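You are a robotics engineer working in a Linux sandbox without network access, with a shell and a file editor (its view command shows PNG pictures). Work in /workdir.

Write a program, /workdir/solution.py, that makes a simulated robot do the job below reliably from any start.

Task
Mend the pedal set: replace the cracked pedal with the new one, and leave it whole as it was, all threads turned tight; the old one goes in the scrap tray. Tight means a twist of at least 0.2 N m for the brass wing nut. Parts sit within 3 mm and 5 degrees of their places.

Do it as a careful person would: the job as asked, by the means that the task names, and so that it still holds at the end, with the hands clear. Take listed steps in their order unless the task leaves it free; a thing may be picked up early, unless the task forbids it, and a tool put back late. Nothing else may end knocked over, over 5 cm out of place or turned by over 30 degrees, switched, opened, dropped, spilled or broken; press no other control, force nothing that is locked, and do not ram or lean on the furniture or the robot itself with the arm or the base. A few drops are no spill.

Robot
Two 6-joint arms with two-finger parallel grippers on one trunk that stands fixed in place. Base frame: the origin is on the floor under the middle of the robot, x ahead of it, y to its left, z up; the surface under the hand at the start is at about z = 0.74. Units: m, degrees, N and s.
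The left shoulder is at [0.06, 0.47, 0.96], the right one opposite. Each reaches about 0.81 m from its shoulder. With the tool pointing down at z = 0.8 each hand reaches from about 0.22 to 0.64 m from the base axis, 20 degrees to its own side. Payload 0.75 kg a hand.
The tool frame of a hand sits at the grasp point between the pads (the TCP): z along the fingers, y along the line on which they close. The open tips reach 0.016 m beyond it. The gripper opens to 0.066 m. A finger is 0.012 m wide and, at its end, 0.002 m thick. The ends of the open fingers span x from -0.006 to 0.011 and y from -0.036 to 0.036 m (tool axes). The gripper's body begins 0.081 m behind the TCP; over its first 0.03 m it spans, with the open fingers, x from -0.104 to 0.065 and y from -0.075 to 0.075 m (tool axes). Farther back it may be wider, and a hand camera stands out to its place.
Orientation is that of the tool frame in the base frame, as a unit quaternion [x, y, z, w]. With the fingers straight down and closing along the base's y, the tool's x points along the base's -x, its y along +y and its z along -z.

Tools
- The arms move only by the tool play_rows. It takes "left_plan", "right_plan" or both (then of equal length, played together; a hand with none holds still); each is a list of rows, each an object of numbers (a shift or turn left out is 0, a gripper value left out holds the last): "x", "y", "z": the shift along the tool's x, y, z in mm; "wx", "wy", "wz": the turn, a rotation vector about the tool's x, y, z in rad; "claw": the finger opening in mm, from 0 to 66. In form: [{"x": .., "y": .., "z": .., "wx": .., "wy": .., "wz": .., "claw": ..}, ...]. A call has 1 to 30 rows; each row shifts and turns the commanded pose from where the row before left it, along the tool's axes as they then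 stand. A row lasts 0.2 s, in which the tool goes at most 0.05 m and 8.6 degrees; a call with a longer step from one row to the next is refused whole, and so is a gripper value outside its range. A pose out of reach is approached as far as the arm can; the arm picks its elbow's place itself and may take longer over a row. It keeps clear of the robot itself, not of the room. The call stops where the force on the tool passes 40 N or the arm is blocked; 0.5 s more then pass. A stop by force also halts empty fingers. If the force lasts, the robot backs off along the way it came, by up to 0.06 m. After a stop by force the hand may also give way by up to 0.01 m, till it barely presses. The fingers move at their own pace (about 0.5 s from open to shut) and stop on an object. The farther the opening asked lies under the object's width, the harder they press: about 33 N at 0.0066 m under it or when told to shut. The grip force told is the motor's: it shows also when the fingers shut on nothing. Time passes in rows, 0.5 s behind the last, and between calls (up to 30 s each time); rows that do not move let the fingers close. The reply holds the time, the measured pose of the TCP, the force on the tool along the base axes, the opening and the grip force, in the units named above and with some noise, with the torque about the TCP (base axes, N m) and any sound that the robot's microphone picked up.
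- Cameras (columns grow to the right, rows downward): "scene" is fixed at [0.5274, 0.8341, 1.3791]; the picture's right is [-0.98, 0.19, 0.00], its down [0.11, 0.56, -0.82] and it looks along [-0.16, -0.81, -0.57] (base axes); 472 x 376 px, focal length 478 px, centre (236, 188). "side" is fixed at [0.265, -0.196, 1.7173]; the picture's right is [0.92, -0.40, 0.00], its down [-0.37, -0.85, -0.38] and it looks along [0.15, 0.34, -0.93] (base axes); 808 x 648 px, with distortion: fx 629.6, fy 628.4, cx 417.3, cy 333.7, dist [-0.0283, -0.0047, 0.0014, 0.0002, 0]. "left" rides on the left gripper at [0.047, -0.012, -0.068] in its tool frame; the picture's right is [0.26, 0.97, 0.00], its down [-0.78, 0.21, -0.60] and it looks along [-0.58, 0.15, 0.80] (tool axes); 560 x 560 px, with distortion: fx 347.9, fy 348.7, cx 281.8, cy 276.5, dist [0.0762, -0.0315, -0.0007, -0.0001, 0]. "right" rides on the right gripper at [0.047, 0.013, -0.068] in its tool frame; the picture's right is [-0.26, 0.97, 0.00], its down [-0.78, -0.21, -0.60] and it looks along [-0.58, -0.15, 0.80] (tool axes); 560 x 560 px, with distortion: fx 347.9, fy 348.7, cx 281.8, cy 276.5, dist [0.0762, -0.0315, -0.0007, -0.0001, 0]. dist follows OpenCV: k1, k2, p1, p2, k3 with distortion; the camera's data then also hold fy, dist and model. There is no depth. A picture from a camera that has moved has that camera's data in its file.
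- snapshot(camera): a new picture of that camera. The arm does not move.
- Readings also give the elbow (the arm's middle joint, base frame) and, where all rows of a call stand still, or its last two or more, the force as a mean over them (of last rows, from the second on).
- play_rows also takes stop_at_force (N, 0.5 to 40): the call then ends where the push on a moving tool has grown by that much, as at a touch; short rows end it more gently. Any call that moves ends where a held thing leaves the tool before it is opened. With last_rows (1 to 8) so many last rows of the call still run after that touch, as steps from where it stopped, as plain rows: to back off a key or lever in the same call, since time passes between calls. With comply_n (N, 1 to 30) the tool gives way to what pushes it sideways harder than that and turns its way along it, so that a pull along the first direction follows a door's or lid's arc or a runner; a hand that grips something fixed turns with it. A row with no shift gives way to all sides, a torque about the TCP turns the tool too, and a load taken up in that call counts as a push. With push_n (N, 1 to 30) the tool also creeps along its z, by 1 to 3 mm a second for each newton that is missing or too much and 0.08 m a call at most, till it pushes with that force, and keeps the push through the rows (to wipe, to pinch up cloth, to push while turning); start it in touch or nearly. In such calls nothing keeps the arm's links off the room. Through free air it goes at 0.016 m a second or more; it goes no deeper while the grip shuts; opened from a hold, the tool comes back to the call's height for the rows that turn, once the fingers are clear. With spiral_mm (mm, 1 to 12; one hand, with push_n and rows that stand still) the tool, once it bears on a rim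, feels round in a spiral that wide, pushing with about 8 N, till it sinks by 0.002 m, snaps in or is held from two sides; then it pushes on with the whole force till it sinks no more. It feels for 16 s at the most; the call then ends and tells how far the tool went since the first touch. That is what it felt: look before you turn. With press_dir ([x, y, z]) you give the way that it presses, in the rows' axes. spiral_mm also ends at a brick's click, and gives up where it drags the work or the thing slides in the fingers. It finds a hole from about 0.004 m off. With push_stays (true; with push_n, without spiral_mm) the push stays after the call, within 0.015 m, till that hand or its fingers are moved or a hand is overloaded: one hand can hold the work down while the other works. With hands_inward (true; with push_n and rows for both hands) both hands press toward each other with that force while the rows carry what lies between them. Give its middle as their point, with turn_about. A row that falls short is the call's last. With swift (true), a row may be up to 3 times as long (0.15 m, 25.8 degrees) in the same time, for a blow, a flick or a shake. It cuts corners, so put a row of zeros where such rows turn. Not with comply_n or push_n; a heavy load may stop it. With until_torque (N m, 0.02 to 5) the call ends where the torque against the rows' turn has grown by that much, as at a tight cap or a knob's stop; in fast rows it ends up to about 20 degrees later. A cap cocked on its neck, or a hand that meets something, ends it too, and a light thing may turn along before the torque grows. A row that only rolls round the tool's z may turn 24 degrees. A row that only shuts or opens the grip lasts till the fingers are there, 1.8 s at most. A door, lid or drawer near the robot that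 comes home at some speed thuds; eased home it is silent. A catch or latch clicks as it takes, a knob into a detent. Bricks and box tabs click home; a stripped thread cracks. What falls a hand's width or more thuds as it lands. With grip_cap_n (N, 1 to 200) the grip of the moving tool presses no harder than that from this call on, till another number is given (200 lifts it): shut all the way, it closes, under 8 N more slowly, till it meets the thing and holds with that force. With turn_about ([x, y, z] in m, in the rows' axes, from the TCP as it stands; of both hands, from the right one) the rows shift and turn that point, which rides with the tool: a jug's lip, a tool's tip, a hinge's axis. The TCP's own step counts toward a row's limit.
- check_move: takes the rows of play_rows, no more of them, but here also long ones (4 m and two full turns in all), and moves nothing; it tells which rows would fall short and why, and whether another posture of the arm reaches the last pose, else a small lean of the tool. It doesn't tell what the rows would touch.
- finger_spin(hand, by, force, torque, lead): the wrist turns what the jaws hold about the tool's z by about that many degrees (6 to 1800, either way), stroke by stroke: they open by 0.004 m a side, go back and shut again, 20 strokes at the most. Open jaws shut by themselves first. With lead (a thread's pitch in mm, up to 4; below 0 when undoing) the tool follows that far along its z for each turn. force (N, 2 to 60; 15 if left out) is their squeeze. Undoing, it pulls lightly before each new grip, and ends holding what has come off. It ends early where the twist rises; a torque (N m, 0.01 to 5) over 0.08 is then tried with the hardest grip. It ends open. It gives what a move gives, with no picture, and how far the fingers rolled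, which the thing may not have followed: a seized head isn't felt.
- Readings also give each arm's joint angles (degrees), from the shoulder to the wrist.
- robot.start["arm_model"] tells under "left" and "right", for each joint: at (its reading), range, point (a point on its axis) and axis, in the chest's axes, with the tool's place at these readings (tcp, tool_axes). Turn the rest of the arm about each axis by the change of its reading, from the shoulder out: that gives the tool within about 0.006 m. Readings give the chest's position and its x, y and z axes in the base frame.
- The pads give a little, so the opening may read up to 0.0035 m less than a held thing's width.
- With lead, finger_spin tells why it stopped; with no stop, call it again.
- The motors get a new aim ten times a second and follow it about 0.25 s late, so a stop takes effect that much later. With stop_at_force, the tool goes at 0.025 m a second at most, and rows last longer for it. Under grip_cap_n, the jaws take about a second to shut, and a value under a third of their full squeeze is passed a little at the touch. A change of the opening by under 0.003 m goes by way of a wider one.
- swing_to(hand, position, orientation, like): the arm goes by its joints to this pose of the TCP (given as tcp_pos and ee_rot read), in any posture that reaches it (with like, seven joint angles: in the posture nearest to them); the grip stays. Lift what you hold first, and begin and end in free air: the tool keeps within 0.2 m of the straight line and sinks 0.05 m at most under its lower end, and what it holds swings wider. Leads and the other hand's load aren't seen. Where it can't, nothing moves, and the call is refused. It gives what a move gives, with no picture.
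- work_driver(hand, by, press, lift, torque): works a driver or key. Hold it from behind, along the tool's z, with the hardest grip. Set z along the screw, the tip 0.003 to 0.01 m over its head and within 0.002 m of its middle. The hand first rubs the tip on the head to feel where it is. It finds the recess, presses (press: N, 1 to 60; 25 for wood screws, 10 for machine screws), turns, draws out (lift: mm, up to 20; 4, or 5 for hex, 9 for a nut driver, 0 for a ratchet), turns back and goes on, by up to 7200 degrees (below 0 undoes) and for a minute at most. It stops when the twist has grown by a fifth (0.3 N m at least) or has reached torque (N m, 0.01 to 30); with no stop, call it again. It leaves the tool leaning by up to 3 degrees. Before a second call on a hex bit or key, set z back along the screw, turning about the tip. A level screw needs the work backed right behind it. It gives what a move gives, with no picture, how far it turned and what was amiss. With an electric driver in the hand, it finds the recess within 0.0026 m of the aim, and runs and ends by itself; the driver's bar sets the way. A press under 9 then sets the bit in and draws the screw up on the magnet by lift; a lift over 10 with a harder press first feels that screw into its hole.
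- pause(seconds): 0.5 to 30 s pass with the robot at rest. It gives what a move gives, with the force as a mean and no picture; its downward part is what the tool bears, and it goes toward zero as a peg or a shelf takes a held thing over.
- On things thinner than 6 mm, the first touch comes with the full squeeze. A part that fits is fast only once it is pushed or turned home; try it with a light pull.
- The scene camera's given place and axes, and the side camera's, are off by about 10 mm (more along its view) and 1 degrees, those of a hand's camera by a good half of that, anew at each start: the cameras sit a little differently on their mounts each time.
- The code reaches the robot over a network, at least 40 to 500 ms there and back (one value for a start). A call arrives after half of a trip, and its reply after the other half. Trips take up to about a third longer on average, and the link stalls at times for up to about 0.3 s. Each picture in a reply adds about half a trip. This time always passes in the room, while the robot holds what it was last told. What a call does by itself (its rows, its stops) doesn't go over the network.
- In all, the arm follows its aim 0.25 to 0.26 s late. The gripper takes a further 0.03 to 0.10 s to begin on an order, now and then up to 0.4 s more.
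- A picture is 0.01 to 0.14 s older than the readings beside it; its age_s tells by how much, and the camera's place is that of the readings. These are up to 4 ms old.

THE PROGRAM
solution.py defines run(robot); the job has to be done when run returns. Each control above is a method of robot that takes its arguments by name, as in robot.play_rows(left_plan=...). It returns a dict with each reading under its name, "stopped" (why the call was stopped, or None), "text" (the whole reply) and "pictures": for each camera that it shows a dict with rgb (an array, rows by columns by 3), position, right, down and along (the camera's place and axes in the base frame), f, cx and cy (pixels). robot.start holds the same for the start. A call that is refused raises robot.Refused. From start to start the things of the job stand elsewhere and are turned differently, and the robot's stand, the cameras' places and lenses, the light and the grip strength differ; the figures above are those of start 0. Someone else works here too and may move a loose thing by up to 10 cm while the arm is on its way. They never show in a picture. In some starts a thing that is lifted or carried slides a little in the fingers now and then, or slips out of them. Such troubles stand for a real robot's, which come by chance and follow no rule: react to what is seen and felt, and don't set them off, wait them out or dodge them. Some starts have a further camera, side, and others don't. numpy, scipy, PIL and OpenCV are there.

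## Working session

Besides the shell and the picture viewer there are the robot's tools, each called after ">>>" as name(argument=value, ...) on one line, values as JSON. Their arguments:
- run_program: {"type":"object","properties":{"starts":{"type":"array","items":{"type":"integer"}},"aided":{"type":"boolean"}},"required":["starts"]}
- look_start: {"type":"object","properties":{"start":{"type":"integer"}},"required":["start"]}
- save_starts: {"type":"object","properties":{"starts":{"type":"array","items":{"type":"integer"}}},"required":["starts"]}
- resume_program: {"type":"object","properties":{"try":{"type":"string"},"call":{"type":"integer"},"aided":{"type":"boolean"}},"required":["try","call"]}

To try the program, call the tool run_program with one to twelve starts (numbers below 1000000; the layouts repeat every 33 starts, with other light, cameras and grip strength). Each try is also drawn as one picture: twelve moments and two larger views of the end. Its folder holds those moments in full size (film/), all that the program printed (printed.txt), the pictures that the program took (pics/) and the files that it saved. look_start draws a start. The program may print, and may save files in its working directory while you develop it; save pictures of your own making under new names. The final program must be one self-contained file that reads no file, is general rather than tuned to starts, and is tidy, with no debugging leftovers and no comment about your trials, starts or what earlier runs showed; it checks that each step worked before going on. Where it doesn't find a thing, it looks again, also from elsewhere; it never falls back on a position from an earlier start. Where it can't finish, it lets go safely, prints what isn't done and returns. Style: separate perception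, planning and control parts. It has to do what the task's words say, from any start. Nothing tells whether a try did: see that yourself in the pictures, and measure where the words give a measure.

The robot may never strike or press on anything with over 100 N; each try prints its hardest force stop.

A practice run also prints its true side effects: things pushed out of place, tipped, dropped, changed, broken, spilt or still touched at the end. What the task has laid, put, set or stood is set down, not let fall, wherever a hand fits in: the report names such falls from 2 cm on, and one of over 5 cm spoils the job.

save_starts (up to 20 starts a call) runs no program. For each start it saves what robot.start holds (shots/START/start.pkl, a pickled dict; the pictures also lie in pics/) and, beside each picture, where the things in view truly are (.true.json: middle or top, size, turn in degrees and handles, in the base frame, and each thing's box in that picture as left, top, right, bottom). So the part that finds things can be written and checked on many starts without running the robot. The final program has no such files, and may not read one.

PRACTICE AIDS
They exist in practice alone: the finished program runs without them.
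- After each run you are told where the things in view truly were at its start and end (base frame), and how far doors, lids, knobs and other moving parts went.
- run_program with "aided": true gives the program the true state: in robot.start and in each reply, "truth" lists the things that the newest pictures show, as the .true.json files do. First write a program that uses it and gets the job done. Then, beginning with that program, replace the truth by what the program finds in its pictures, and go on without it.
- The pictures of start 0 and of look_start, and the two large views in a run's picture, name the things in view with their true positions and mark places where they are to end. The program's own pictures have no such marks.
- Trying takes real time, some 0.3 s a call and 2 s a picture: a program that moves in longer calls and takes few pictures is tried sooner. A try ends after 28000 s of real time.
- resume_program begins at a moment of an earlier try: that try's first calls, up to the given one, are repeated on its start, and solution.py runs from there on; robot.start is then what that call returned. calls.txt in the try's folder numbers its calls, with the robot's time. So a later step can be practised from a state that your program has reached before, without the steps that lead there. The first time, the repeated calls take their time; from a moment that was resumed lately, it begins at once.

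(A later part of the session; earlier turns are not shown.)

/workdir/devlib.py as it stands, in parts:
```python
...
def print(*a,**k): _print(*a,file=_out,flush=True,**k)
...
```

```bash
cd /workdir && cat src/r_job.py; cat tr.sh vv.py dev.py ed.py vl.py
```

```text
# ======================================================================================
# The job
# ======================================================================================

SQUARE_YAWS = rad([0, 90, 180, -90])
HAND_FOR = {"cover": "left", "bar": "left", "left nut": "left", "right nut": "right",
            "old pedal": "right", "new pedal": "right"}


class Job:
    def __init__(self, robot):
        self.hands = Hands(robot)
        self.scene = self.hands.scene
        self.home = self.work = None
        self.spots = {}

    def steps(self):
        """What is to be done, in order: each step in words, as a method and its arguments."""
        return [("find the things", self.survey),
                ("draw the pedal set and the new pedal within reach", self.arrange),
                ("find room for the parts", self.choose_spots),
                *((f"take off the {name}", self.take_off, name)
                  for name in ("left nut", "right nut", "cover", "bar")),
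                ("put the cracked pedal in the scrap tray", self.scrap_pedal),
                *((f"put in the {name}", self.put_in, name) for name in ("new pedal", "bar", "cover")),
                *((f"screw on the {name}", self.fasten, name) for name in ("left nut", "right nut")),
                ("slide the pedal set back to where it stood", self.restore)]

    def attempt(self, step, *arguments):
        for _ in range(6):
            try:
                return step(*arguments)
            except Retry as trouble:
                reason = str(trouble)
                print(f"again: {reason}")
            for arm in self.hands.arms.values():
                if arm.load:
                    if DEBUG: checkpoint(arm.robot, self, 'drop%d' % arm.robot.n)
                    self.hands.find_dropped(arm)
        raise Stuck(reason)

    def survey(self):
        hands, scene = self.hands, self.scene
        views = hands.calibrate(hands.use("left"), "housing")
        scene.poses["housing"] = right_way_round(views, scene.poses["housing"])
        dull = [slot for view in views for slot in dull_slots(view, scene.poses["housing"])]
        if len(dull) > 2 and SLOT not in dull:
            raise Stuck("the new pedal is not a spare for the cracked one")
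        hands.calibrate(hands.use("right"), "tray")
        hands.seek(hands.use("right"), "new pedal")
        shared = min(("new pedal", "housing"), key=lambda name: abs(scene.poses[name][1, 3]))
        self.attempt(hands.agree, shared, {"housing": "left", "tray": "right", "new pedal": "right"})
        hands.map_bench()
        self.home, self.work = scene.poses["housing"], work_pose(scene, hands.arms["right"])
        if DEBUG: print(' front', scene.bench.front, 'work', self.work[:2, 3] * 1e3)

    def move_housing(self, goal, within):
        """Slide the closed housing to the goal by the cover's handle."""
        hands, scene = self.hands, self.scene
        for _ in range(3):
            start = scene.poses["housing"]
            if apart(start, goal) < within:
                return
            route, gap = best_route(scene.bench, start, goal, scene.things("housing"))
            stations = [(pose, []) for pose in (start, route[len(route) // 2], route[-4], goal)]
            choices = list(grips(HOUSING, (0, -10, 10, -20, 20), (0, -8, 8)))
            for hand, arm in hands.arms.items():
                if (grip := choose_grip(arm, HOUSING, choices, stations)[1]) is not None:
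                    break
            else:
                raise Stuck("the housing is out of reach")
            if DEBUG: print(' route gap', gap, len(route), hand)
            hands.slide(hands.use(hand), "housing", grip, route, 0.8 * within)
            hands.still_there(arm, "housing")
            if DEBUG: print(' housing off', untwist(inv(goal) @ scene.poses["housing"]) * 1e3)
        if apart(scene.poses["housing"], goal) > 0.012:
            raise Retry("the housing has not got to its place")

    def pedal_grip(self, pose, others, clearance):
        """The grip by which the right hand can bring a pedal from the bench into its slot."""
        return choose_grip(self.hands.arms["right"], PEDAL, grips(PEDAL, flip_cost=3),
                           [(pose, others), (self.work @ self.scene.seat("new pedal"), [])],
                           clearance)[1]

    def plan_lift(self, name, later):
        """Grip and place for lifting a pedal to where it is easy to take `later`, or None."""
        arm, scene = self.hands.arms["right"], self.scene
        pose, others = scene.poses[name], scene.things(name)
        choices = [choice for choice in grips(PEDAL, range(-30, 31, 10))
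                   if grip_works(arm, PEDAL, pose @ choice[1], others)]
        goals = places(scene.bench, arm, PEDAL, later, pose, rad([-90, 90, -80, 100, -100, 80]))
        for goal in islice(goals, 200 if choices else 0):
            _, grip = choose_grip(arm, PEDAL, choices, [(pose, others), (goal, others)])
            if grip is not None and self.pedal_grip(goal, later, 0.011) is not None:
                return grip, goal
        return None

    def fetch_pedal(self, name, route):
        """Bring a pedal into the right hand's reach and out of the housing's route, if it can be."""
        hands, scene = self.hands, self.scene
        swept = [(scene.kind("housing").shape, pose) for pose in route]
        for _ in range(6):
            pose, later = scene.poses[name], scene.things(name) + swept
            room = scene.bench.distance_from(swept)[scene.bench.footprint([(PEDAL.shape, pose)]) > 0]
            if room.min(initial=1) > 0.007 and self.pedal_grip(pose, later, 0.004) is not None:
                return True
            if plan := self.plan_lift(name, later):
                arm, (grip, goal) = hands.use("right"), plan
                if DEBUG: print(' stage to', goal[:2, 3], np.degrees(yaw_of(goal)), untwist(inv(PEDAL.grip) @ grip))
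                hands.grasp(arm, name, grip)
                hands.lift(arm)
                hands.lay(arm, goal)
            elif plan := plan_slide(scene.bench, hands.arms, pose, scene.things(name)):
                hand, grip, way = plan
                if DEBUG: print(' draw', hand, untwist(inv(PEDAL.grip) @ grip), way[-1][:2, 3], np.degrees(yaw_of(way[-1])))
                hands.slide(hands.use(hand), name, grip, way)
            else:
                break
            hands.seek(hands.use("right"), name)
        return False

    def arrange(self):
        """Bring the new pedal and the housing to where the hands work best."""
        hands, scene = self.hands, self.scene
        plan = (scene.bench, scene.poses["housing"], self.work)
        route, _ = best_route(*plan, scene.things("housing", "new pedal"))
        fetched = self.fetch_pedal("new pedal", route)
        if not fetched and best_route(*plan, scene.things("housing"))[1] < 0.003:
            raise Stuck("the new pedal is in the way and out of reach")
        self.move_housing(self.work, 0.006)
        hands.calibrate(hands.use("right"), "housing")
        if not self.fetch_pedal("new pedal", [scene.poses["housing"]]):
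            raise Stuck("the new pedal is out of reach")

    def choose_spots(self):
        """Choose where on the bench the parts wait."""
        hands, scene = self.hands, self.scene
        left = hands.use("left")
        patch = np.array(list(product((0.28, 0.45, 0.6), (0.12, 0.24, 0.36), [BENCH])))
        for T in islice(overviews(left, patch, 0.3), 2):
            hands.look(left, T)
        hands.seek(left, "housing")
        things, hands_at_work = scene.things(), []
        pedal = scene.poses["new pedal"]
        if (grip := self.pedal_grip(pedal, scene.things("new pedal"), 0.001)) is not None:
            hands_at_work.append(apply(pedal @ grip, hand_points(PEDAL.opening)))
        for name in ("cover", "bar", "left nut", "right nut"):
            arm, kind, source = hands.arms[HAND_FOR[name]], KINDS[name], scene.pose(name)
            for spot in islice(places(scene.bench, arm, kind, things, source, SQUARE_YAWS), 400):
                uses = [[(0, grip) for grip in nut_grips(sense)] for sense in (OFF, ON)
                        ] if kind is NUT else [grips(kind)]
                found = [choose_grip(arm, kind, choices, [(source, []), (spot, things)], 0.011)[1]
                         for choices in uses]
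                if (all(grip is not None for grip in found) and all(
                        gap_to(points, [(kind.shape, spot)]) > 0.008 for points in hands_at_work)):
                    break
            else:
                raise Stuck(f"there is no room for the {name}")
            if DEBUG: print(' spot', name, spot[:2, 3], np.degrees(yaw_of(spot)))
            self.spots[name] = (spot, found[0])
            things = things + [(kind.shape, spot)]
            hands_at_work += [apply(spot @ grip, hand_points(kind.opening)) for grip in found]

    def set_aside(self, arm):
        """Lay the held part on its spot, the way round that suits the hand."""
        spot, grip = self.spots[arm.load]
        if yaw_of(inv(grip) @ inv(arm.held)) ** 2 > (np.pi / 2) ** 2 and KINDS[arm.load] is not COVER:
            spot = spot @ HALF_TURN
        self.hands.lay(arm, spot)

    def take_off(self, name):
        hands, scene, kind = self.hands, self.scene, KINDS[name]
        arm, spot = hands.use(HAND_FOR[name]), self.spots[name][0]
        if name not in scene.seated:
            if norm((scene.poses[name] - spot)[:2, 3]) < 0.01:
                return
            self.pick_up(name, [(0, grip) for grip in nut_grips(ON)] if kind is NUT else grips(kind))
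        elif kind is NUT:
            unscrew(hands, arm, name)
            hands.lift(arm)
        else:
            hands.grasp(arm, name, self.spots[name][1])
            hands.lift(arm)
        self.set_aside(arm)

    def scrap_pedal(self):
        hands, scene, name = self.hands, self.scene, "old pedal"
        arm = hands.use("right")
        tray = hands.seek(arm, "tray")
        hands.seek(arm, "housing")
        plans = []
        for yaw in (np.pi / 2, -np.pi / 2):
            inside = level(0, 0, TRAY_FLOOR, yaw) @ shift(-0.0065, 0.03)
            stations = [(scene.pose(name), []), (tray @ inside, scene.things("tray"))]
            plans.append((*choose_grip(arm, PEDAL, grips(PEDAL, (0, -10, 10, -20, 20), flip_cost=1),
                                       stations), inside))
        _, grip, inside = min(plans, key=lambda plan: plan[0])
        if grip is None:
            raise Stuck("the tray is out of reach")
        hands.grasp(arm, name, grip)
        hands.lift(arm)
        hands.carry(arm, at_height(tray @ inside, CARRY_HEIGHT - BENCH))
        if not is_below(hands.look(arm), TRAY, tray):
            self.fit(arm)
            raise Retry("the tray was not where it had been")
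        hands.lay(arm, tray @ inside)

    def fit(self, arm):
        name = arm.load
        if not insert(self.hands, arm, np.eye(4)):
            raise Stuck(f"the {name} does not go in")
        self.hands.let_go(arm, name)

    def pick_up(self, name, choices):
        """Take a part from the bench by one of the grips that also fit at its place."""
        hands, scene = self.hands, self.scene
        arm, pose = hands.arms[HAND_FOR[name]], scene.poses[name]
        stations = [(pose, scene.things(name))]
        if KINDS[name] is not NUT:
            stations.append((scene.place(name), []))
        _, grip = choose_grip(arm, KINDS[name], choices, stations, 0.001)
        if grip is None:
            raise Stuck(f"the {name} cannot be taken from where it lies")
        hands.grasp(arm, name, grip)
        hands.lift(arm)
        return pose

    def put_in(self, name):
        hands, scene, kind = self.hands, self.scene, KINDS[name]
        arm = hands.use(HAND_FOR[name])
        hands.seek(arm, "housing")
        hands.seek(arm, name)
        if kind is PEDAL and not self.fetch_pedal(name, [scene.poses["housing"]]):
            raise Stuck(f"the {name} is out of reach")
        pose = self.pick_up(name, grips(kind, flip_cost=3 * (kind is PEDAL)))
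        if not insert(hands, arm, np.eye(4)):
            hands.lay(arm, pose)
            raise Retry(f"the {name} does not go in")
        hands.let_go(arm, name)

    def fasten(self, name):
        hands, scene = self.hands, self.scene
        arm = hands.use(HAND_FOR[name])
        if name not in scene.seated:
            hands.seek(arm, "housing")
            hands.seek(arm, name)
            pose = self.pick_up(name, [(0, grip) for grip in nut_grips(ON)])
            offset = min((level(0, 0, THREAD, yaw) for yaw in rad(np.arange(0, 360, 15))), key=lambda T:
                         room_to_roll(arm, scene.place(name) @ T @ inv(arm.held), ON))
            if not insert(hands, arm, offset):
                hands.lay(arm, pose)
                raise Retry(f"the {name} does not go on its stud")
        screw_on(hands, arm, name)

    def restore(self):
        self.hands.seek(self.hands.use("left"), "housing")
        self.move_housing(self.home, 0.0022)

    def clear_hands(self):
        """Set down what is still held, let go, and draw both hands back."""
        hands, scene = self.hands, self.scene
        for arm in hands.arms.values():
            if arm.load not in (None, "housing"):
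                try:
                    hands.lift(arm)
                    pose = upright(arm.load_pose)
                    hands.lay(arm, next(places(scene.bench, arm, KINDS[arm.load], scene.things(),
                                               pose, yaw_of(pose) + SQUARE_YAWS), pose))
                except Dropped as trouble:
                    print(f"Besides, {trouble}.")
            arm.load = None
            arm.relax()
            arm.claw(min(arm.width + 0.015, OPEN))
            hands.park(arm)


def run(robot):
    job = Job(robot)
    steps = job.steps()
    try:
        while steps:
            job.attempt(*steps[0][1:])
            steps.pop(0)
    except (Stuck, robot.Refused) as trouble:
        print(f"Stopped: {trouble}. Not done: {'; '.join(step[0] for step in steps)}.")
    job.clear_hands()


#!/bin/bash
# usage: tr.sh RUN  -> noteworthy lines per start
for d in runs/$(printf %03d $1)_*; do echo "#### $d $(tail -1 $d/printed.txt | cut -c1-150)"; awk '/^== /{tag=$2} /again|SLID|stopped|not tight|None$|housing off|Error/{ if ($0 !~ /torque grew/) print substr(tag,1,14) ":" substr($0,1,W)} /strokes/{s=s" "$2} END{print "strokes" s}' W=${2:-150} $d/trace.txt; done
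# vv.py scale RUN:start idx... [RUN:start idx...]  -> v/m.png, with the fitted housing/held overlay omitted
from dev import *
import sys
ims=[]; z=float(sys.argv[1])
for a in sys.argv[2:]:
    if ':' in a: L=getlog(a); run=a
    else:
        e=L[int(a)]; im=cv2.resize(gam(e['pic']['rgb']),None,fx=z,fy=z,interpolation=cv2.INTER_AREA); cv2.putText(im,'%s %s n%d'%(run,a,e['n']),(4,14),0,.45,(0,255,0),1); ims.append(im)
save('v/m.png',montage(ims,max(1,int(1500/ims[0].shape[1]))))
import build,pickle,glob,json
DEBUG=0
exec(compile(build.source(),'src','exec'))
from mont import load,montage,save
from vl import getlog,gam
np.set_printoptions(precision=3,suppress=True,linewidth=200)
def chain_of(st,h): return Chain(st['arm_model'][h],frame(np.array(st['chest axes']).T,st['chest position']))
def draw(V,S,T,im=None,z=1,col=(0,255,0),org=(0,0),nrm=0):
    if im is None: im=cv2.resize(gam(V.rgb),None,fx=z,fy=z,interpolation=cv2.INTER_CUBIC)
    P,uv,n,t=S.outline(V,T); f=lambda a:tuple(np.round(((a-org+.5)*z-.5)*8).astype(int).tolist())
    for a,b in zip(uv,n):
        cv2.circle(im,f(a),8,col,-1,cv2.LINE_AA,3)
        if nrm: cv2.line(im,f(a),f(a+nrm*b),(255,0,0),1,cv2.LINE_AA,3)
    return im
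def truthT(truth,name='housing cover'):
    t=[t for t in truth if t['name']==name][0]; return level(*t['centre'][:2],.74,rad(t['yaw']))
def views(run,idx=None):
    L=getlog(run); out=[]
    for i in (idx if idx is not None else range(len(L))):
        e=L[i]; V=View(e['pic']); V.e=e
        if 'tool' in e: V.tool=e['tool']; V.joints=e['joints']; V.width=e['width']; V.pose=e['tool']@e['mount']; V.mount=e['mount']; hide_fingers(V,e['mount'],e['width'])
        out.append(V)
    return out
def ortho(V,T,xr,yr,z,res=.00025,grid=.01,mask=False):
    xs=np.arange(xr[0],xr[1],res)+res/2; ys=np.arange(yr[1],yr[0],-res)-res/2
    X,Y=np.meshgrid(xs,ys); uv=V.project(apply(T,np.stack([X,Y,np.full_like(X,z)],-1))).astype(np.float32)
    im=cv2.remap(gam(V.rgb),uv,None,cv2.INTER_CUBIC)
    if grid:
        for x in np.arange(np.ceil(xr[0]/grid),xr[1]/grid):
            for y in np.arange(np.ceil(yr[0]/grid),yr[1]/grid):
                p=(int((x*grid-xr[0])/res),int((yr[1]-y*grid)/res)); cv2.circle(im,p,2 if x%5==0 and y%5==0 else 1,(255,0,0) if x==0 or y==0 else (0,255,0),-1)
    return im
def state(path):
    import io,builtins
    class U(pickle.Unpickler):
        def persistent_load(s,i): return None
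    builtins._G=globals(); return U(open(path,'rb')).load()[2]
def fit_shape(make,p0,obs,prior=.002,reaches=(8,5,3,2,2),pp=(.006,.006,1e-5,1e-5,1e-5,.03),jit=(.0004,.0015),fixed=()):
    """obs: list of (views, T). returns params, poses"""
    names=list(p0); p=np.array([p0[n] for n in names],float); Ts=[T for _,T in obs]; n=len(p); VV=[(g,v) for g,(vs,_) in enumerate(obs) for v in vs]
    x=np.r_[p,np.zeros(6*len(obs)+6*len(VV))]; x0=x.copy(); W=1/np.r_[[1e-6 if k in fixed else prior for k in names],np.tile(pp,len(obs)),np.tile(np.repeat(jit,3),len(VV))]**2
    for reach in reaches:
      for sc in (reach/2,reach/4):
        S=make(**dict(zip(names,x[:n]))); D=[]
        for e in np.eye(n):
            t=make(**dict(zip(names,x[:n]+1e-8*e))).table; D.append((t[:,:3]-S.table[:,:3])/1e-8 if len(t)==len(S.table) else 0*S.table[:,:3])
        S.table=np.c_[S.table,np.hstack(D)]; Hm=np.diag(W); g=W*(x0-x); sh=[]; TT=[]
        for k,(gi,v) in enumerate(VV):
            a=n+6*gi; b=n+6*len(obs)+6*k; T=twist(x[b:b+6])@inv(v.pose)@Ts[gi]@twist(x[a:a+6]); TT.append(T)
            P,uv,nr,rows=S.outline(v,T); off,st=v.edges(uv,nr,reach,rows[:,12:15]);
            s=st/(1+(off/sc)**2); pk=np.arange(len(P)),s.argmax(1); gap=off[pk]; w=s[pk]/max(sc,.6)**2; sh.append(((abs(gap)<1.2)&(st[pk]>0)).mean())
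            C=apply(T,P); sl=nr*v.focal/C[:,2:]; sl=np.c_[sl,-(sl*C[:,:2]).sum(1)/C[:,2]]; so=sl@T[:3,:3]
            J=np.c_[(rows[:,18:].reshape(len(P),n,3)*so[:,None]).sum(2),so,np.cross(P,so),sl,np.cross(C,sl)]; c=np.r_[np.arange(n),a+np.arange(6),b+np.arange(6)]
            Hm[np.ix_(c,c)]+=J.T@(J*w[:,None]); g[c]+=J.T@(w*gap)
        x=x+np.linalg.solve(Hm,g)
    sd=np.sqrt(np.diag(np.linalg.inv(Hm)))
    print(' '.join('%s=%.2f(%.2f)'%(k,a*1e3,b*1e3) for k,a,b in zip(names,x,sd))); print('shares',np.array(sh))
    return dict(zip(names,x[:n])),[Ts[g]@twist(x[n+6*g:n+6*g+6]) for g in range(len(obs))],[(v,T) for (_,v),T in zip(VV,TT)]
def sheet(S,VT,cols=3,size=520,name='v/m.png'):
    ims=[]
    for v,T in VT:
        uv=S.outline(v,T)[1]; c=(uv.min(0)+uv.max(0))/2; r=max((uv.max(0)-uv.min(0)).max()/2+10,30); z=size/(2*r); o=c-r
        im=cv2.warpAffine(gam(v.rgb),np.array([[z,0,(.5-o[0])*z-.5],[0,z,(.5-o[1])*z-.5]]),(size,size),flags=cv2.INTER_CUBIC); ims.append(draw(v,S,T,im,z,org=o))
    save(name,montage(ims,cols))
def sub(f,a,b,n=1):
    s=open(f).read(); assert s.count(a)>=1,(f,a); open(f,'w').write(s.replace(a,b) if n==0 else s.replace(a,b,n))
def between(f,a,b,new):
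    s=open(f).read(); i=s.index(a); j=s.index(b,i+1) if b else len(s); open(f,'w').write(s[:i]+new+s[j:])
import sys,pickle,glob
from mont import *
def getlog(run,start=None):
    if isinstance(run,str) and ':' in run: run,start=run.split(':')
    d=sorted(glob.glob(f'runs/{int(run):03d}_'+('*' if start is None else f'start{start}')))[0]
    return pickle.load(open(d+'/log.pkl','rb'))
def gam(i,g=.7): return (255*(i/255.)**g).astype(np.uint8)
if __name__=='__main__':
    L=getlog(sys.argv[1]); idx=list(map(int,sys.argv[3:])) or range(len(L))
    ims=[]
    for i in idx:
        im=gam(L[i]['pic']['rgb']); cv2.putText(im,f"{i} {L[i]['tag']}",(5,15),0,0.5,(0,255,0),1); ims.append(im)
    save('v/m.png',montage(ims,int(sys.argv[2])))
```

```bash
cd /workdir && cp -r src src_bak5 && ./tr.sh 29 && grep -n "== put_in_bar" -A60 runs/029_start16/trace.txt | cut -c1-200 | head -120; python3 vv.py .66 29:16 66 67 68 69 70 71 72 73
```

```text
#### runs/029_start10 FAILED fasten_rightnut 853 Stuck('the fingers did not get the right nut')
arrange: housing off [-2.58 -1.33  0.    0.    0.   -0.69]
take_off_cover:  held firm 0.31 29 [ 0.16  0.02 -1.51 -0.52  4.06  6.39] slid 0.94 87 [-2.02 -0.04 -1.36 -1.25 51.81 -1.1 ] SLID
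put_in_newpeda:  held firm 0.52 37 [ 0.09  0.11  0.28  0.49 -3.93 -3.82] slid 0.76 55 [-5.16  0.1   0.32 -0.41 -0.65 -2.84] SLID
fasten_leftnut:again: the left nut was not where it had been
fasten_rightnu:again: the fingers did not get the right nut
fasten_rightnu:again: the fingers did not get the right nut
fasten_rightnu:again: the fingers did not get the right nut
fasten_rightnu:again: the fingers did not get the right nut
fasten_rightnu:again: the fingers did not get the right nut
fasten_rightnu:again: the fingers did not get the right nut
strokes 12
#### runs/029_start12 done 1041 t 1726
arrange:  held firm 0.71 45 [-0.08 -0.01  0.25  0.15 -1.34 -2.74] slid 0.91 62 [ -3.07  -0.41   4.9    2.3  -33.21 -11.29] SLID
arrange: housing off [  0.41  -1.94   0.     0.     0.   -17.52]
scrap_pedal:  held firm 0.57 43 [ 0.04 -0.   -0.28 -0.23  2.39 -2.94] slid 0.73 55 [  6.3    0.     1.14  -0.03 -28.68  -3.1 ] SLID
fasten_rightnu: seek right nut True None
restore: housing off [-3.18  5.62 -0.    0.   -0.    9.05]
restore: housing off [ 1.27  1.01 -0.    0.   -0.   -5.28]
strokes 12 12
#### runs/029_start14 done 871 t 1778
arrange: housing off [  1.81  -1.78   0.     0.     0.   -10.52]
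restore: housing off [-1.35  1.69  0.    0.   -0.    1.29]
restore: housing off [-1.34  0.59  0.    0.   -0.   -0.25]
strokes 12 12
#### runs/029_start15 done 979 t 1728
arrange: housing off [-0.18 -1.95  0.    0.    0.   -6.23]
put_in_newpeda:  held firm 0.51 36 [-0.06  0.01  0.17  0.42 -0.76 -0.8 ] slid 0.66 47 [-3.29  0.09  0.33 -0.84  0.43 -4.58] SLID
put_in_newpeda:  held firm 0.31 22 [-0.04  0.04 -0.49  0.32  3.3  -3.68] slid 0.69 47 [-3.6   0.01 -8.64  0.78 97.66 -3.71] SLID
put_in_newpeda:  held firm 0.62 42 [-0.32 -0.01 -0.69 -1.73  5.17 -0.58] slid 0.79 54 [ 6.57  0.06 -1.69 -0.38 -9.5  -3.44] SLID
restore: housing off [-4.06  1.94 -0.    0.    0.   13.85]
restore: housing off [ 0.06 -1.87 -0.    0.    0.    8.77]
restore: housing off [-0.61 -0.05 -0.    0.    0.    1.63]
strokes 12 12
#### runs/029_start16 FAILED put_in_bar 594 Stuck('the bar is not to be found')
arrange: housing off [  1.76  -2.38   0.     0.     0.   -41.81]
arrange: housing off [-2.29  1.69  0.    0.    0.    3.51]
put_in_bar:  held firm 0.46 41 [-0.    0.    1.01 -0.17 -0.63 -5.68] slid 0.93 86 [   0.78   -0.01   -3.51    0.3  -160.01   -2.75] SLID
put_in_bar:  held firm 0.59 53 [ 0.04 -0.01 -4.29 -2.6  -1.9  10.48] slid 0.94 84 [  2.39  -0.01  -0.23  -5.97 -80.96  12.39] SLID
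put_in_bar:  [546] stopped in row 3 (left hand): the force on the tool passed its limit at 40 N (the readings are from after the stop); the commanded pose is now
put_in_bar:  held firm 0.51 47 [ 0.04 -0.02 -3.51  3.51  3.14 -6.11] slid 0.83 74 [   1.17    0.01    1.54    1.56 -182.31   -2.87] SLID
put_in_bar:  held firm 0.38 33 [-0.11 -0.04 -2.85  7.65 -6.09 -9.91] slid 0.74 64 [  2.14   0.02   0.68   4.65 -78.94  -6.04] SLID
put_in_bar:  held firm 0.57 43 [ 0.02 -0.01 -3.66  2.58 -0.41 -2.4 ] slid 0.90 64 [  -1.81   -0.     -0.63    0.11 -168.99    0.2 ] SLID
put_in_bar:  [567] stopped in row 2 (left hand): the force on the tool passed its limit at 40 N (the readings are from after the stop); the commanded pose is now
put_in_bar:  held firm 0.61 44 [ 0.02  0.01  1.35  3.69 -5.59 -2.79] slid 0.90 66 [ -3.26  -0.    -2.93   2.02 -62.48  -1.3 ] SLID
put_in_bar:  [569] stopped in row 24 (left hand): the arm was blocked (hand on something outside); the commanded pose is now the measured one
put_in_bar:  [571] left hand out of reach, approached as far as the arm can: row 2 (row 2: joint 2 at its end (1 is at the shoulder); short by 0.024 m and 2.0 de
put_in_bar:  [573] left hand out of reach, approached as far as the arm can: row 2 (row 2: joint 2 at its end (1 is at the shoulder); short by 0.037 m and 3.0 de
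put_in_bar:again: the bar does not go in
put_in_bar: seek bar True None
put_in_bar: seek bar False None
put_in_bar: seek bar False None
put_in_bar: seek bar False None
strokes
#### runs/029_start17 done 915 t 1484
arrange: housing off [  -6.13    1.22    0.      0.      0.   -131.06]
arrange: housing off [-0.05 -0.17  0.    0.    0.    0.89]
take_off_leftn:  held firm 0.59 26 [ -0.14  -0.04   0.14   0.25  -0.44 321.83] slid 0.94 45 [  2.33  -0.     2.62  -0.51 -13.92  13.74] SLID
restore: housing off [  4.82  -0.13  -0.     0.    -0.   109.2 ]
restore: housing off [-0.21 -0.72 -0.    0.   -0.   -5.49]
strokes 12 12
#### runs/029_start24 FAILED take_off_leftnut 200 Stuck('the fingers do not get round the left nut')
arrange: housing off [-1.96  1.36  0.    0.    0.    2.35]
take_off_leftn:  [160] stopped in row 3 (left hand): the force on the tool passed its limit at 40 N (the readings are from after the stop); the commanded pose is now
take_off_leftn:again: the fingers did not get the left nut
take_off_leftn:  [162] stopped in row 2 (left hand): the force on the tool passed its limit at 40 N (the readings are from after the stop); the commanded pose is now
take_off_leftn:  [170] stopped in row 3 (left hand): the force on the tool passed its limit at 40 N (the readings are from after the stop); the commanded pose is now
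take_off_leftn:again: the fingers do not get round the left nut
take_off_leftn:  [172] stopped in row 2 (left hand): the force on the tool passed its limit at 40 N (the readings are from after the stop); the commanded pose is now
take_off_leftn:  [174] stopped in row 9 (left hand): the held thing left the tool; the commanded pose is now the measured one
take_off_leftn:again: the left nut was not where it had been
take_off_leftn:again: the fingers do not get round the left nut
take_off_leftn:again: the fingers do not get round the left nut
take_off_leftn:again: the fingers do not get round the left nut
strokes
#### runs/029_start7 done 1022 t 1960
arrange:again: the new pedal was not where it had been
arrange: housing off [   1.94    1.11    0.      0.      0.   -101.74]
arrange: housing off [-0.18 -1.6   0.    0.    0.   -0.28]
fasten_rightnu:  held firm 0.48 21 [  -0.12    0.46   -1.59   -0.19   -3.16 -134.44] slid 0.93 42 [-2.61  0.03 -1.23  0.02  9.85  4.67] SLID
restore: housing off [  6.8    0.37   0.    -0.    -0.   103.47]
restore: housing off [-1.51 -0.17  0.   -0.   -0.   -2.57]
strokes 12 12
#### runs/029_start8 FAILED choose_spots 166 Stuck('there is no room for the bar')
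arrange:again: the fingers do not get round the new pedal
arrange: housing off [-0.91 -0.17  0.    0.    0.   -3.3 ]
strokes
#### runs/029_start9 done 865 t 1421
arrange: housing off [  -9.01    2.76    0.      0.      0.   -204.43]
arrange: housing off [ 1.47  1.8   0.    0.    0.   22.28]
fasten_leftnut: seek left nut True None
restore: housing off [-0.71 -0.26  0.   -0.    0.    0.14]
strokes 13 12
188:== put_in_bar call 497 t 767 cpu 33
189- seek housing True (array([357.94,  25.62]), '-91.4', '0.95')
190- seek bar True (array([575.7 , 244.32]), '-89.9', '1.00')
191-  recheck bar [ 0.57 -1.12  4.04]
192-  reach bar [ 1.87 -0.56 -0.39  8.18  5.36 -0.87]
193-  width 0.0228
194-  held firm 1.00 88 [-0.41  0.03  1.85 -3.65 -3.51  2.98] slid 1.00 88 [-3.55  0.07  2.09 -1.75  0.36  2.7 ] 
195-  held firm 0.97 85 [-0.26  0.02 -0.23 -2.52 -1.86  1.03] slid 1.00 88 [-2.99  0.05 -0.03 -1.02  3.86  0.25] 
196-  aim track share 0.82 n 58 [ 0.1  -0.51  6.26] [0.36 0.37 1.61]
197-   above [-1.21  0.45  3.42 -0.26  2.05  1.75]
198-     at [ 0.22  1.14 -4.51 -1.49 -4.91  4.16] [ 2.1 -2.8  3.7]
199-     at [ 0.22  1.14 -4.51 -1.49 -4.91  4.16] [ 2.1 -2.8  3.7]
200-   down 32.9 [-0.8  1.5  3.7]
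201-   down 29.7 [ 1.9 -2.   6.8]
202-   down 26.6 [ 0.3  2.3 12.4]
203-   down 20.5 [-2.4  4.6 18. ]
204-   down 16.8 [-5.5  8.3 24. ]
205-  held firm 0.46 41 [-0.    0.    1.01 -0.17 -0.63 -5.68] slid 0.93 86 [   0.78   -0.01   -3.51    0.3  -160.01   -2.75] SLID
206-   home [ 1.38 -4.1   5.29  2.64 -1.45 36.45]
207-  held firm 0.59 53 [ 0.04 -0.01 -4.29 -2.6  -1.9  10.48] slid 0.94 84 [  2.39  -0.01  -0.23  -5.97 -80.96  12.39] SLID
208-  aim track share 0.45 n 32 [-1.06 -0.94 -7.67] [0.34 0.36 2.04]
209-   above [ 1.18 -2.62  0.07 -6.12  2.95 -7.26]
210-  [546] stopped in row 3 (left hand): the force on the tool passed its limit at 40 N (the readings are from after the stop); the commanded pose is now the measured one
211-     at [ 1.35  1.31 -4.02  7.36 -4.21 -0.87] [ 1.5 -0.2 -4.1]
212-     at [ 1.35  1.31 -4.02  7.36 -4.21 -0.87] [ 1.5 -0.2 -4.1]
213-   down 25.8 [ 4.9 -7.6 -1.6]
214-   down 22.5 [ 4.3 -7.8  6.5]
215-   down 21.6 [-4.   6.7 15.3]
216-   down 19.9 [-6.5  8.8 22.7]
217-  held firm 0.51 47 [ 0.04 -0.02 -3.51  3.51  3.14 -6.11] slid 0.83 74 [   1.17    0.01    1.54    1.56 -182.31   -2.87] SLID
218-   home [ 0.65 -1.99  2.1   1.49  1.09 35.67]
219-  held firm 0.38 33 [-0.11 -0.04 -2.85  7.65 -6.09 -9.91] slid 0.74 64 [  2.14   0.02   0.68   4.65 -78.94  -6.04] SLID
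220-  aim track share 0.59 n 48 [-1.04 -1.34 -9.29] [0.34 0.36 1.49]
221-   above [-27.02 -17.06  -3.93   1.    20.65   6.59]
222-     at [-28.31 -12.17 -11.22   3.44   4.16  13.13] [  8.8 -14.1 -12.6]
223-     at [-28.31 -12.17 -11.22   3.44   4.16  13.13] [  8.8 -14.1 -12.6]
224-   down 27.2 [  7.8 -12.6 -10.4]
225-   down 25.9 [-8.2 15.7 -5.1]
226-   down 23.1 [ 4.7 -5.2 -0.5]
227-   down 22.6 [ 1.  -0.2  8.6]
228-  held firm 0.57 43 [ 0.02 -0.01 -3.66  2.58 -0.41 -2.4 ] slid 0.90 64 [  -1.81   -0.     -0.63    0.11 -168.99    0.2 ] SLID
229-   home [-10.17  20.13   5.56  -7.78  22.97  37.91]
230-  [567] stopped in row 2 (left hand): the force on the tool passed its limit at 40 N (the readings are from after the stop); the commanded pose is now the measured one
231-  held firm 0.61 44 [ 0.02  0.01  1.35  3.69 -5.59 -2.79] slid 0.90 66 [ -3.26  -0.    -2.93   2.02 -62.48  -1.3 ] SLID
232-  [569] stopped in row 24 (left hand): the arm was blocked (hand on something outside); the commanded pose is now the measured one
233-  [571] left hand out of reach, approached as far as the arm can: row 2 (row 2: joint 2 at its end (1 is at the shoulder); short by 0.024 m and 2.0 degrees) stopped in row 3 (left hand): the force
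234-  [573] left hand out of reach, approached as far as the arm can: row 2 (row 2: joint 2 at its end (1 is at the shoulder); short by 0.037 m and 3.0 degrees) stopped in row 3 (left hand): the arm w
235-  lay bar [  91.92  -94.07   38.31   -5.53  -64.07 -189.45] [ 2.2 -4.3  0.4]
236-again: the bar does not go in
237- seek housing True (array([473.71, 157.37]), '-90.3', '0.53')
238- seek housing True (array([474.09, 157.03]), '-90.3', '0.98')
239- seek bar True None
240- seek bar False None
241- seek bar False None
242- seek bar False None
243-Traceback (most recent call last):
244-  File "solution.py", line 2240, in run
245-    J.attempt(step,*a); J.k+=1; checkpoint(R,J,str(J.k))
246-    ~~~~~~~~~^^^^^^^^^
247-  File "solution.py", line 1915, in attempt
248-    return step(*arguments)
```

View /workdir/v/m.png

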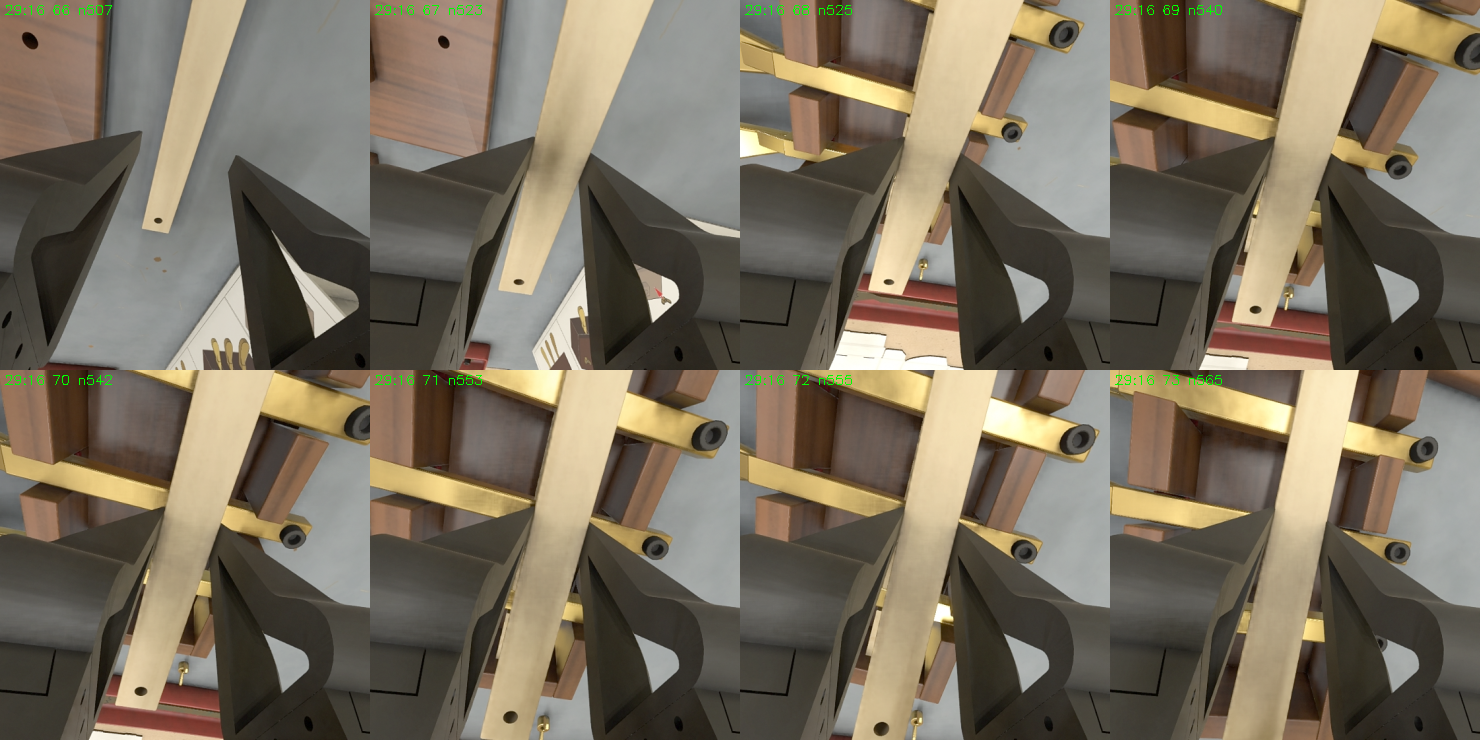

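```bash
cd /workdir && cat t30.py && python3 t30.py; cat runs/02[7-9]_*/trace.txt | grep "held firm" | python3 -c "
import sys,re
import numpy as np
R=[]
for l in sys.stdin:
    v=[float(x) for x in re.findall(r'-?\d+\.?\d*',l)]
    if len(v)==16: R.append(v)
R=np.array(R); print(len(R))
g=R[:,8]-R[:,0]
for r,d in zip(R,g):
    if abs(r[14])>18 and d>0.0 and d<=0.2: print('%.2f %.2f'%(r[0],r[8]),r[9],r[10:])
"
```

```text
from dev import *
ims=[]
for run,st,i0,i in (('29:24','runs/029_start24/state_3.pkl',35,36),('29:10','runs/029_start10/state_12.pkl',77,81)):
    J=state(st); V0,V=views(run,[i0,i]); H=J.scene.poses['housing']; S=HOUSING.shape
    H0,f=track([V0],S,H); print('seek',H0[:2,3],f.share,f.count); ims.append(draw(V0,S,inv(V0.pose)@H0,z=1.3))
    if run=='29:10': hide_held(V,NUT,inv(nut_grips(ON)[0]))
    H1,f=track([V],S,H0,(8,5,3,2)); print(f.x*1e3,f.share,f.count)
    im=draw(V,S,inv(V.pose)@H0,z=1.3); im=draw(V,S,inv(V.pose)@H1,im,z=1.3,col=(255,0,0))
    for T,c in((H0,(0,255,0)),(H1,(255,0,0))):
        for x in(-STUD_X,STUD_X):
            for z in(COVER_TOP,STUD_TOP):
                cv2.circle(im,tuple((V.project(apply(T,[x,PIVOT_Y,z]))*1.3).astype(int).tolist()),2,c,-1)
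    ims.append(im)
save('v/m.png',montage(ims,2))
seek [0.356 0.027] 0.9197530864197531 149
[ 2.866 -0.094 -1.653] 0.8227848101265823 65
seek [0.373 0.028] 0.9562043795620438 131
[-2.311 -0.746 -1.744] 0.7558139534883721 65
356
0.93 0.95 63.0 [  9.09  -0.13   0.38   1.22 -34.58  -4.1 ]
0.82 0.85 55.0 [-2.300e+00  4.000e-02  1.620e+00 -8.900e-01  7.655e+01 -2.004e+01]
0.72 0.78 52.0 [  4.87   0.05   0.58   0.88 -24.    -1.63]
0.74 0.82 54.0 [ 6.710e+00  2.000e-02 -1.300e-01  7.800e-01 -2.642e+01 -1.310e+00]
0.87 0.88 60.0 [ 6.68e+00 -2.00e-02  2.00e-02  9.20e-01 -2.56e+01 -2.70e+00]
0.85 0.92 73.0 [ -2.97  -0.15   3.61   0.88 -19.28  -1.77]
0.78 0.86 56.0 [ 1.078e+01 -7.000e-02  8.600e-01  1.000e-02  2.173e+01  9.400e-01]
0.82 0.85 39.0 [-1.7500e+00  5.0000e-02  2.5300e+00 -1.7900e+00  1.1182e+02 -2.1650e+01]
0.38 0.39 31.0 [  0.3   -0.04  -1.5    0.29 -21.52   0.64]
0.62 0.76 60.0 [ 1.360e+00  1.000e-02 -2.300e-01  1.890e+00 -2.268e+01 -4.880e+00]
0.96 0.97 70.0 [  2.57   0.23  -0.57  -2.57 -26.89   2.71]
0.96 0.97 70.0 [  2.57   0.12  -0.49  -1.5  -19.01   1.23]
0.96 0.97 69.0 [  2.36   0.07  -0.55  -1.01 -23.3    1.46]
0.80 0.91 69.0 [-3.850e+00 -1.000e-02  4.300e-01 -4.000e-01  3.379e+01  2.810e+00]
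0.93 0.96 45.0 [-8.600e-01  1.000e-02  2.300e-01 -5.200e-01 -3.153e+01  1.723e+01]
0.66 0.67 56.0 [ 9.000e-02 -1.000e-02  7.700e-01  1.110e+00 -2.175e+01 -3.790e+00]
0.88 0.92 77.0 [-3.26 -0.15 -3.36  1.13 21.78 -6.79]
0.57 0.73 55.0 [  6.3    0.     1.14  -0.03 -28.68  -3.1 ]
0.35 0.37 28.0 [-6.22  0.05 -0.51  0.16 29.31 -1.07]
0.23 0.29 22.0 [-5.470e+00 -8.000e-02  4.900e-01  7.000e-02  8.857e+01  2.350e+00]
0.83 0.84 54.0 [  0.05  -0.04   0.29  -0.74 -18.42  -0.72]
0.84 0.88 58.0 [-1.290e+00  4.000e-02  2.990e+00  1.170e+00  6.409e+01  2.155e+01]
0.83 0.86 55.0 [-2.240e+00 -1.000e-02  1.580e+00 -1.680e+00  8.403e+01 -2.850e+01]
0.85 0.87 59.0 [-3.300e-01 -3.000e-02 -1.000e-01 -1.160e+00  3.483e+01 -2.410e+00]
0.93 0.94 85.0 [-0.74 -0.04 -1.92 -0.37 24.43 -2.3 ]
0.93 0.96 43.0 [ -0.24  -0.     0.58  -0.04 -21.23  -0.86]
0.67 0.70 43.0 [-5.13 -0.03 -0.5   0.59 28.89  2.86]
0.78 0.88 44.0 [ 9.04  0.12 -0.1   1.   47.42 10.9 ]
0.56 0.70 49.0 [-7.54 -0.02  0.66 -0.68 18.59  1.76]
0.75 0.81 43.0 [-1.250e+00  2.000e-02  2.160e+00 -2.600e-01  3.006e+01 -2.740e+00]
0.94 0.96 44.0 [-0.31 -0.06 -0.41 -0.27 31.22 -7.95]
0.71 0.79 63.0 [ -0.36  -0.07   0.4    1.84 -29.99  -5.98]
0.85 0.91 41.0 [-3.000e-01 -8.000e-02  2.000e-02 -1.600e-01  2.185e+01 -3.690e+00]
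0.69 0.79 64.0 [  5.54  -0.08   2.44  -0.5  -41.96   4.01]
0.35 0.45 37.0 [ 5.90e-01 -8.00e-02 -1.46e+00 -2.00e-02 -3.72e+01  3.01e+00]
0.91 0.93 42.0 [-6.100e-01  3.000e-02  1.240e+00 -7.700e-01 -3.703e+01  1.783e+01]
```

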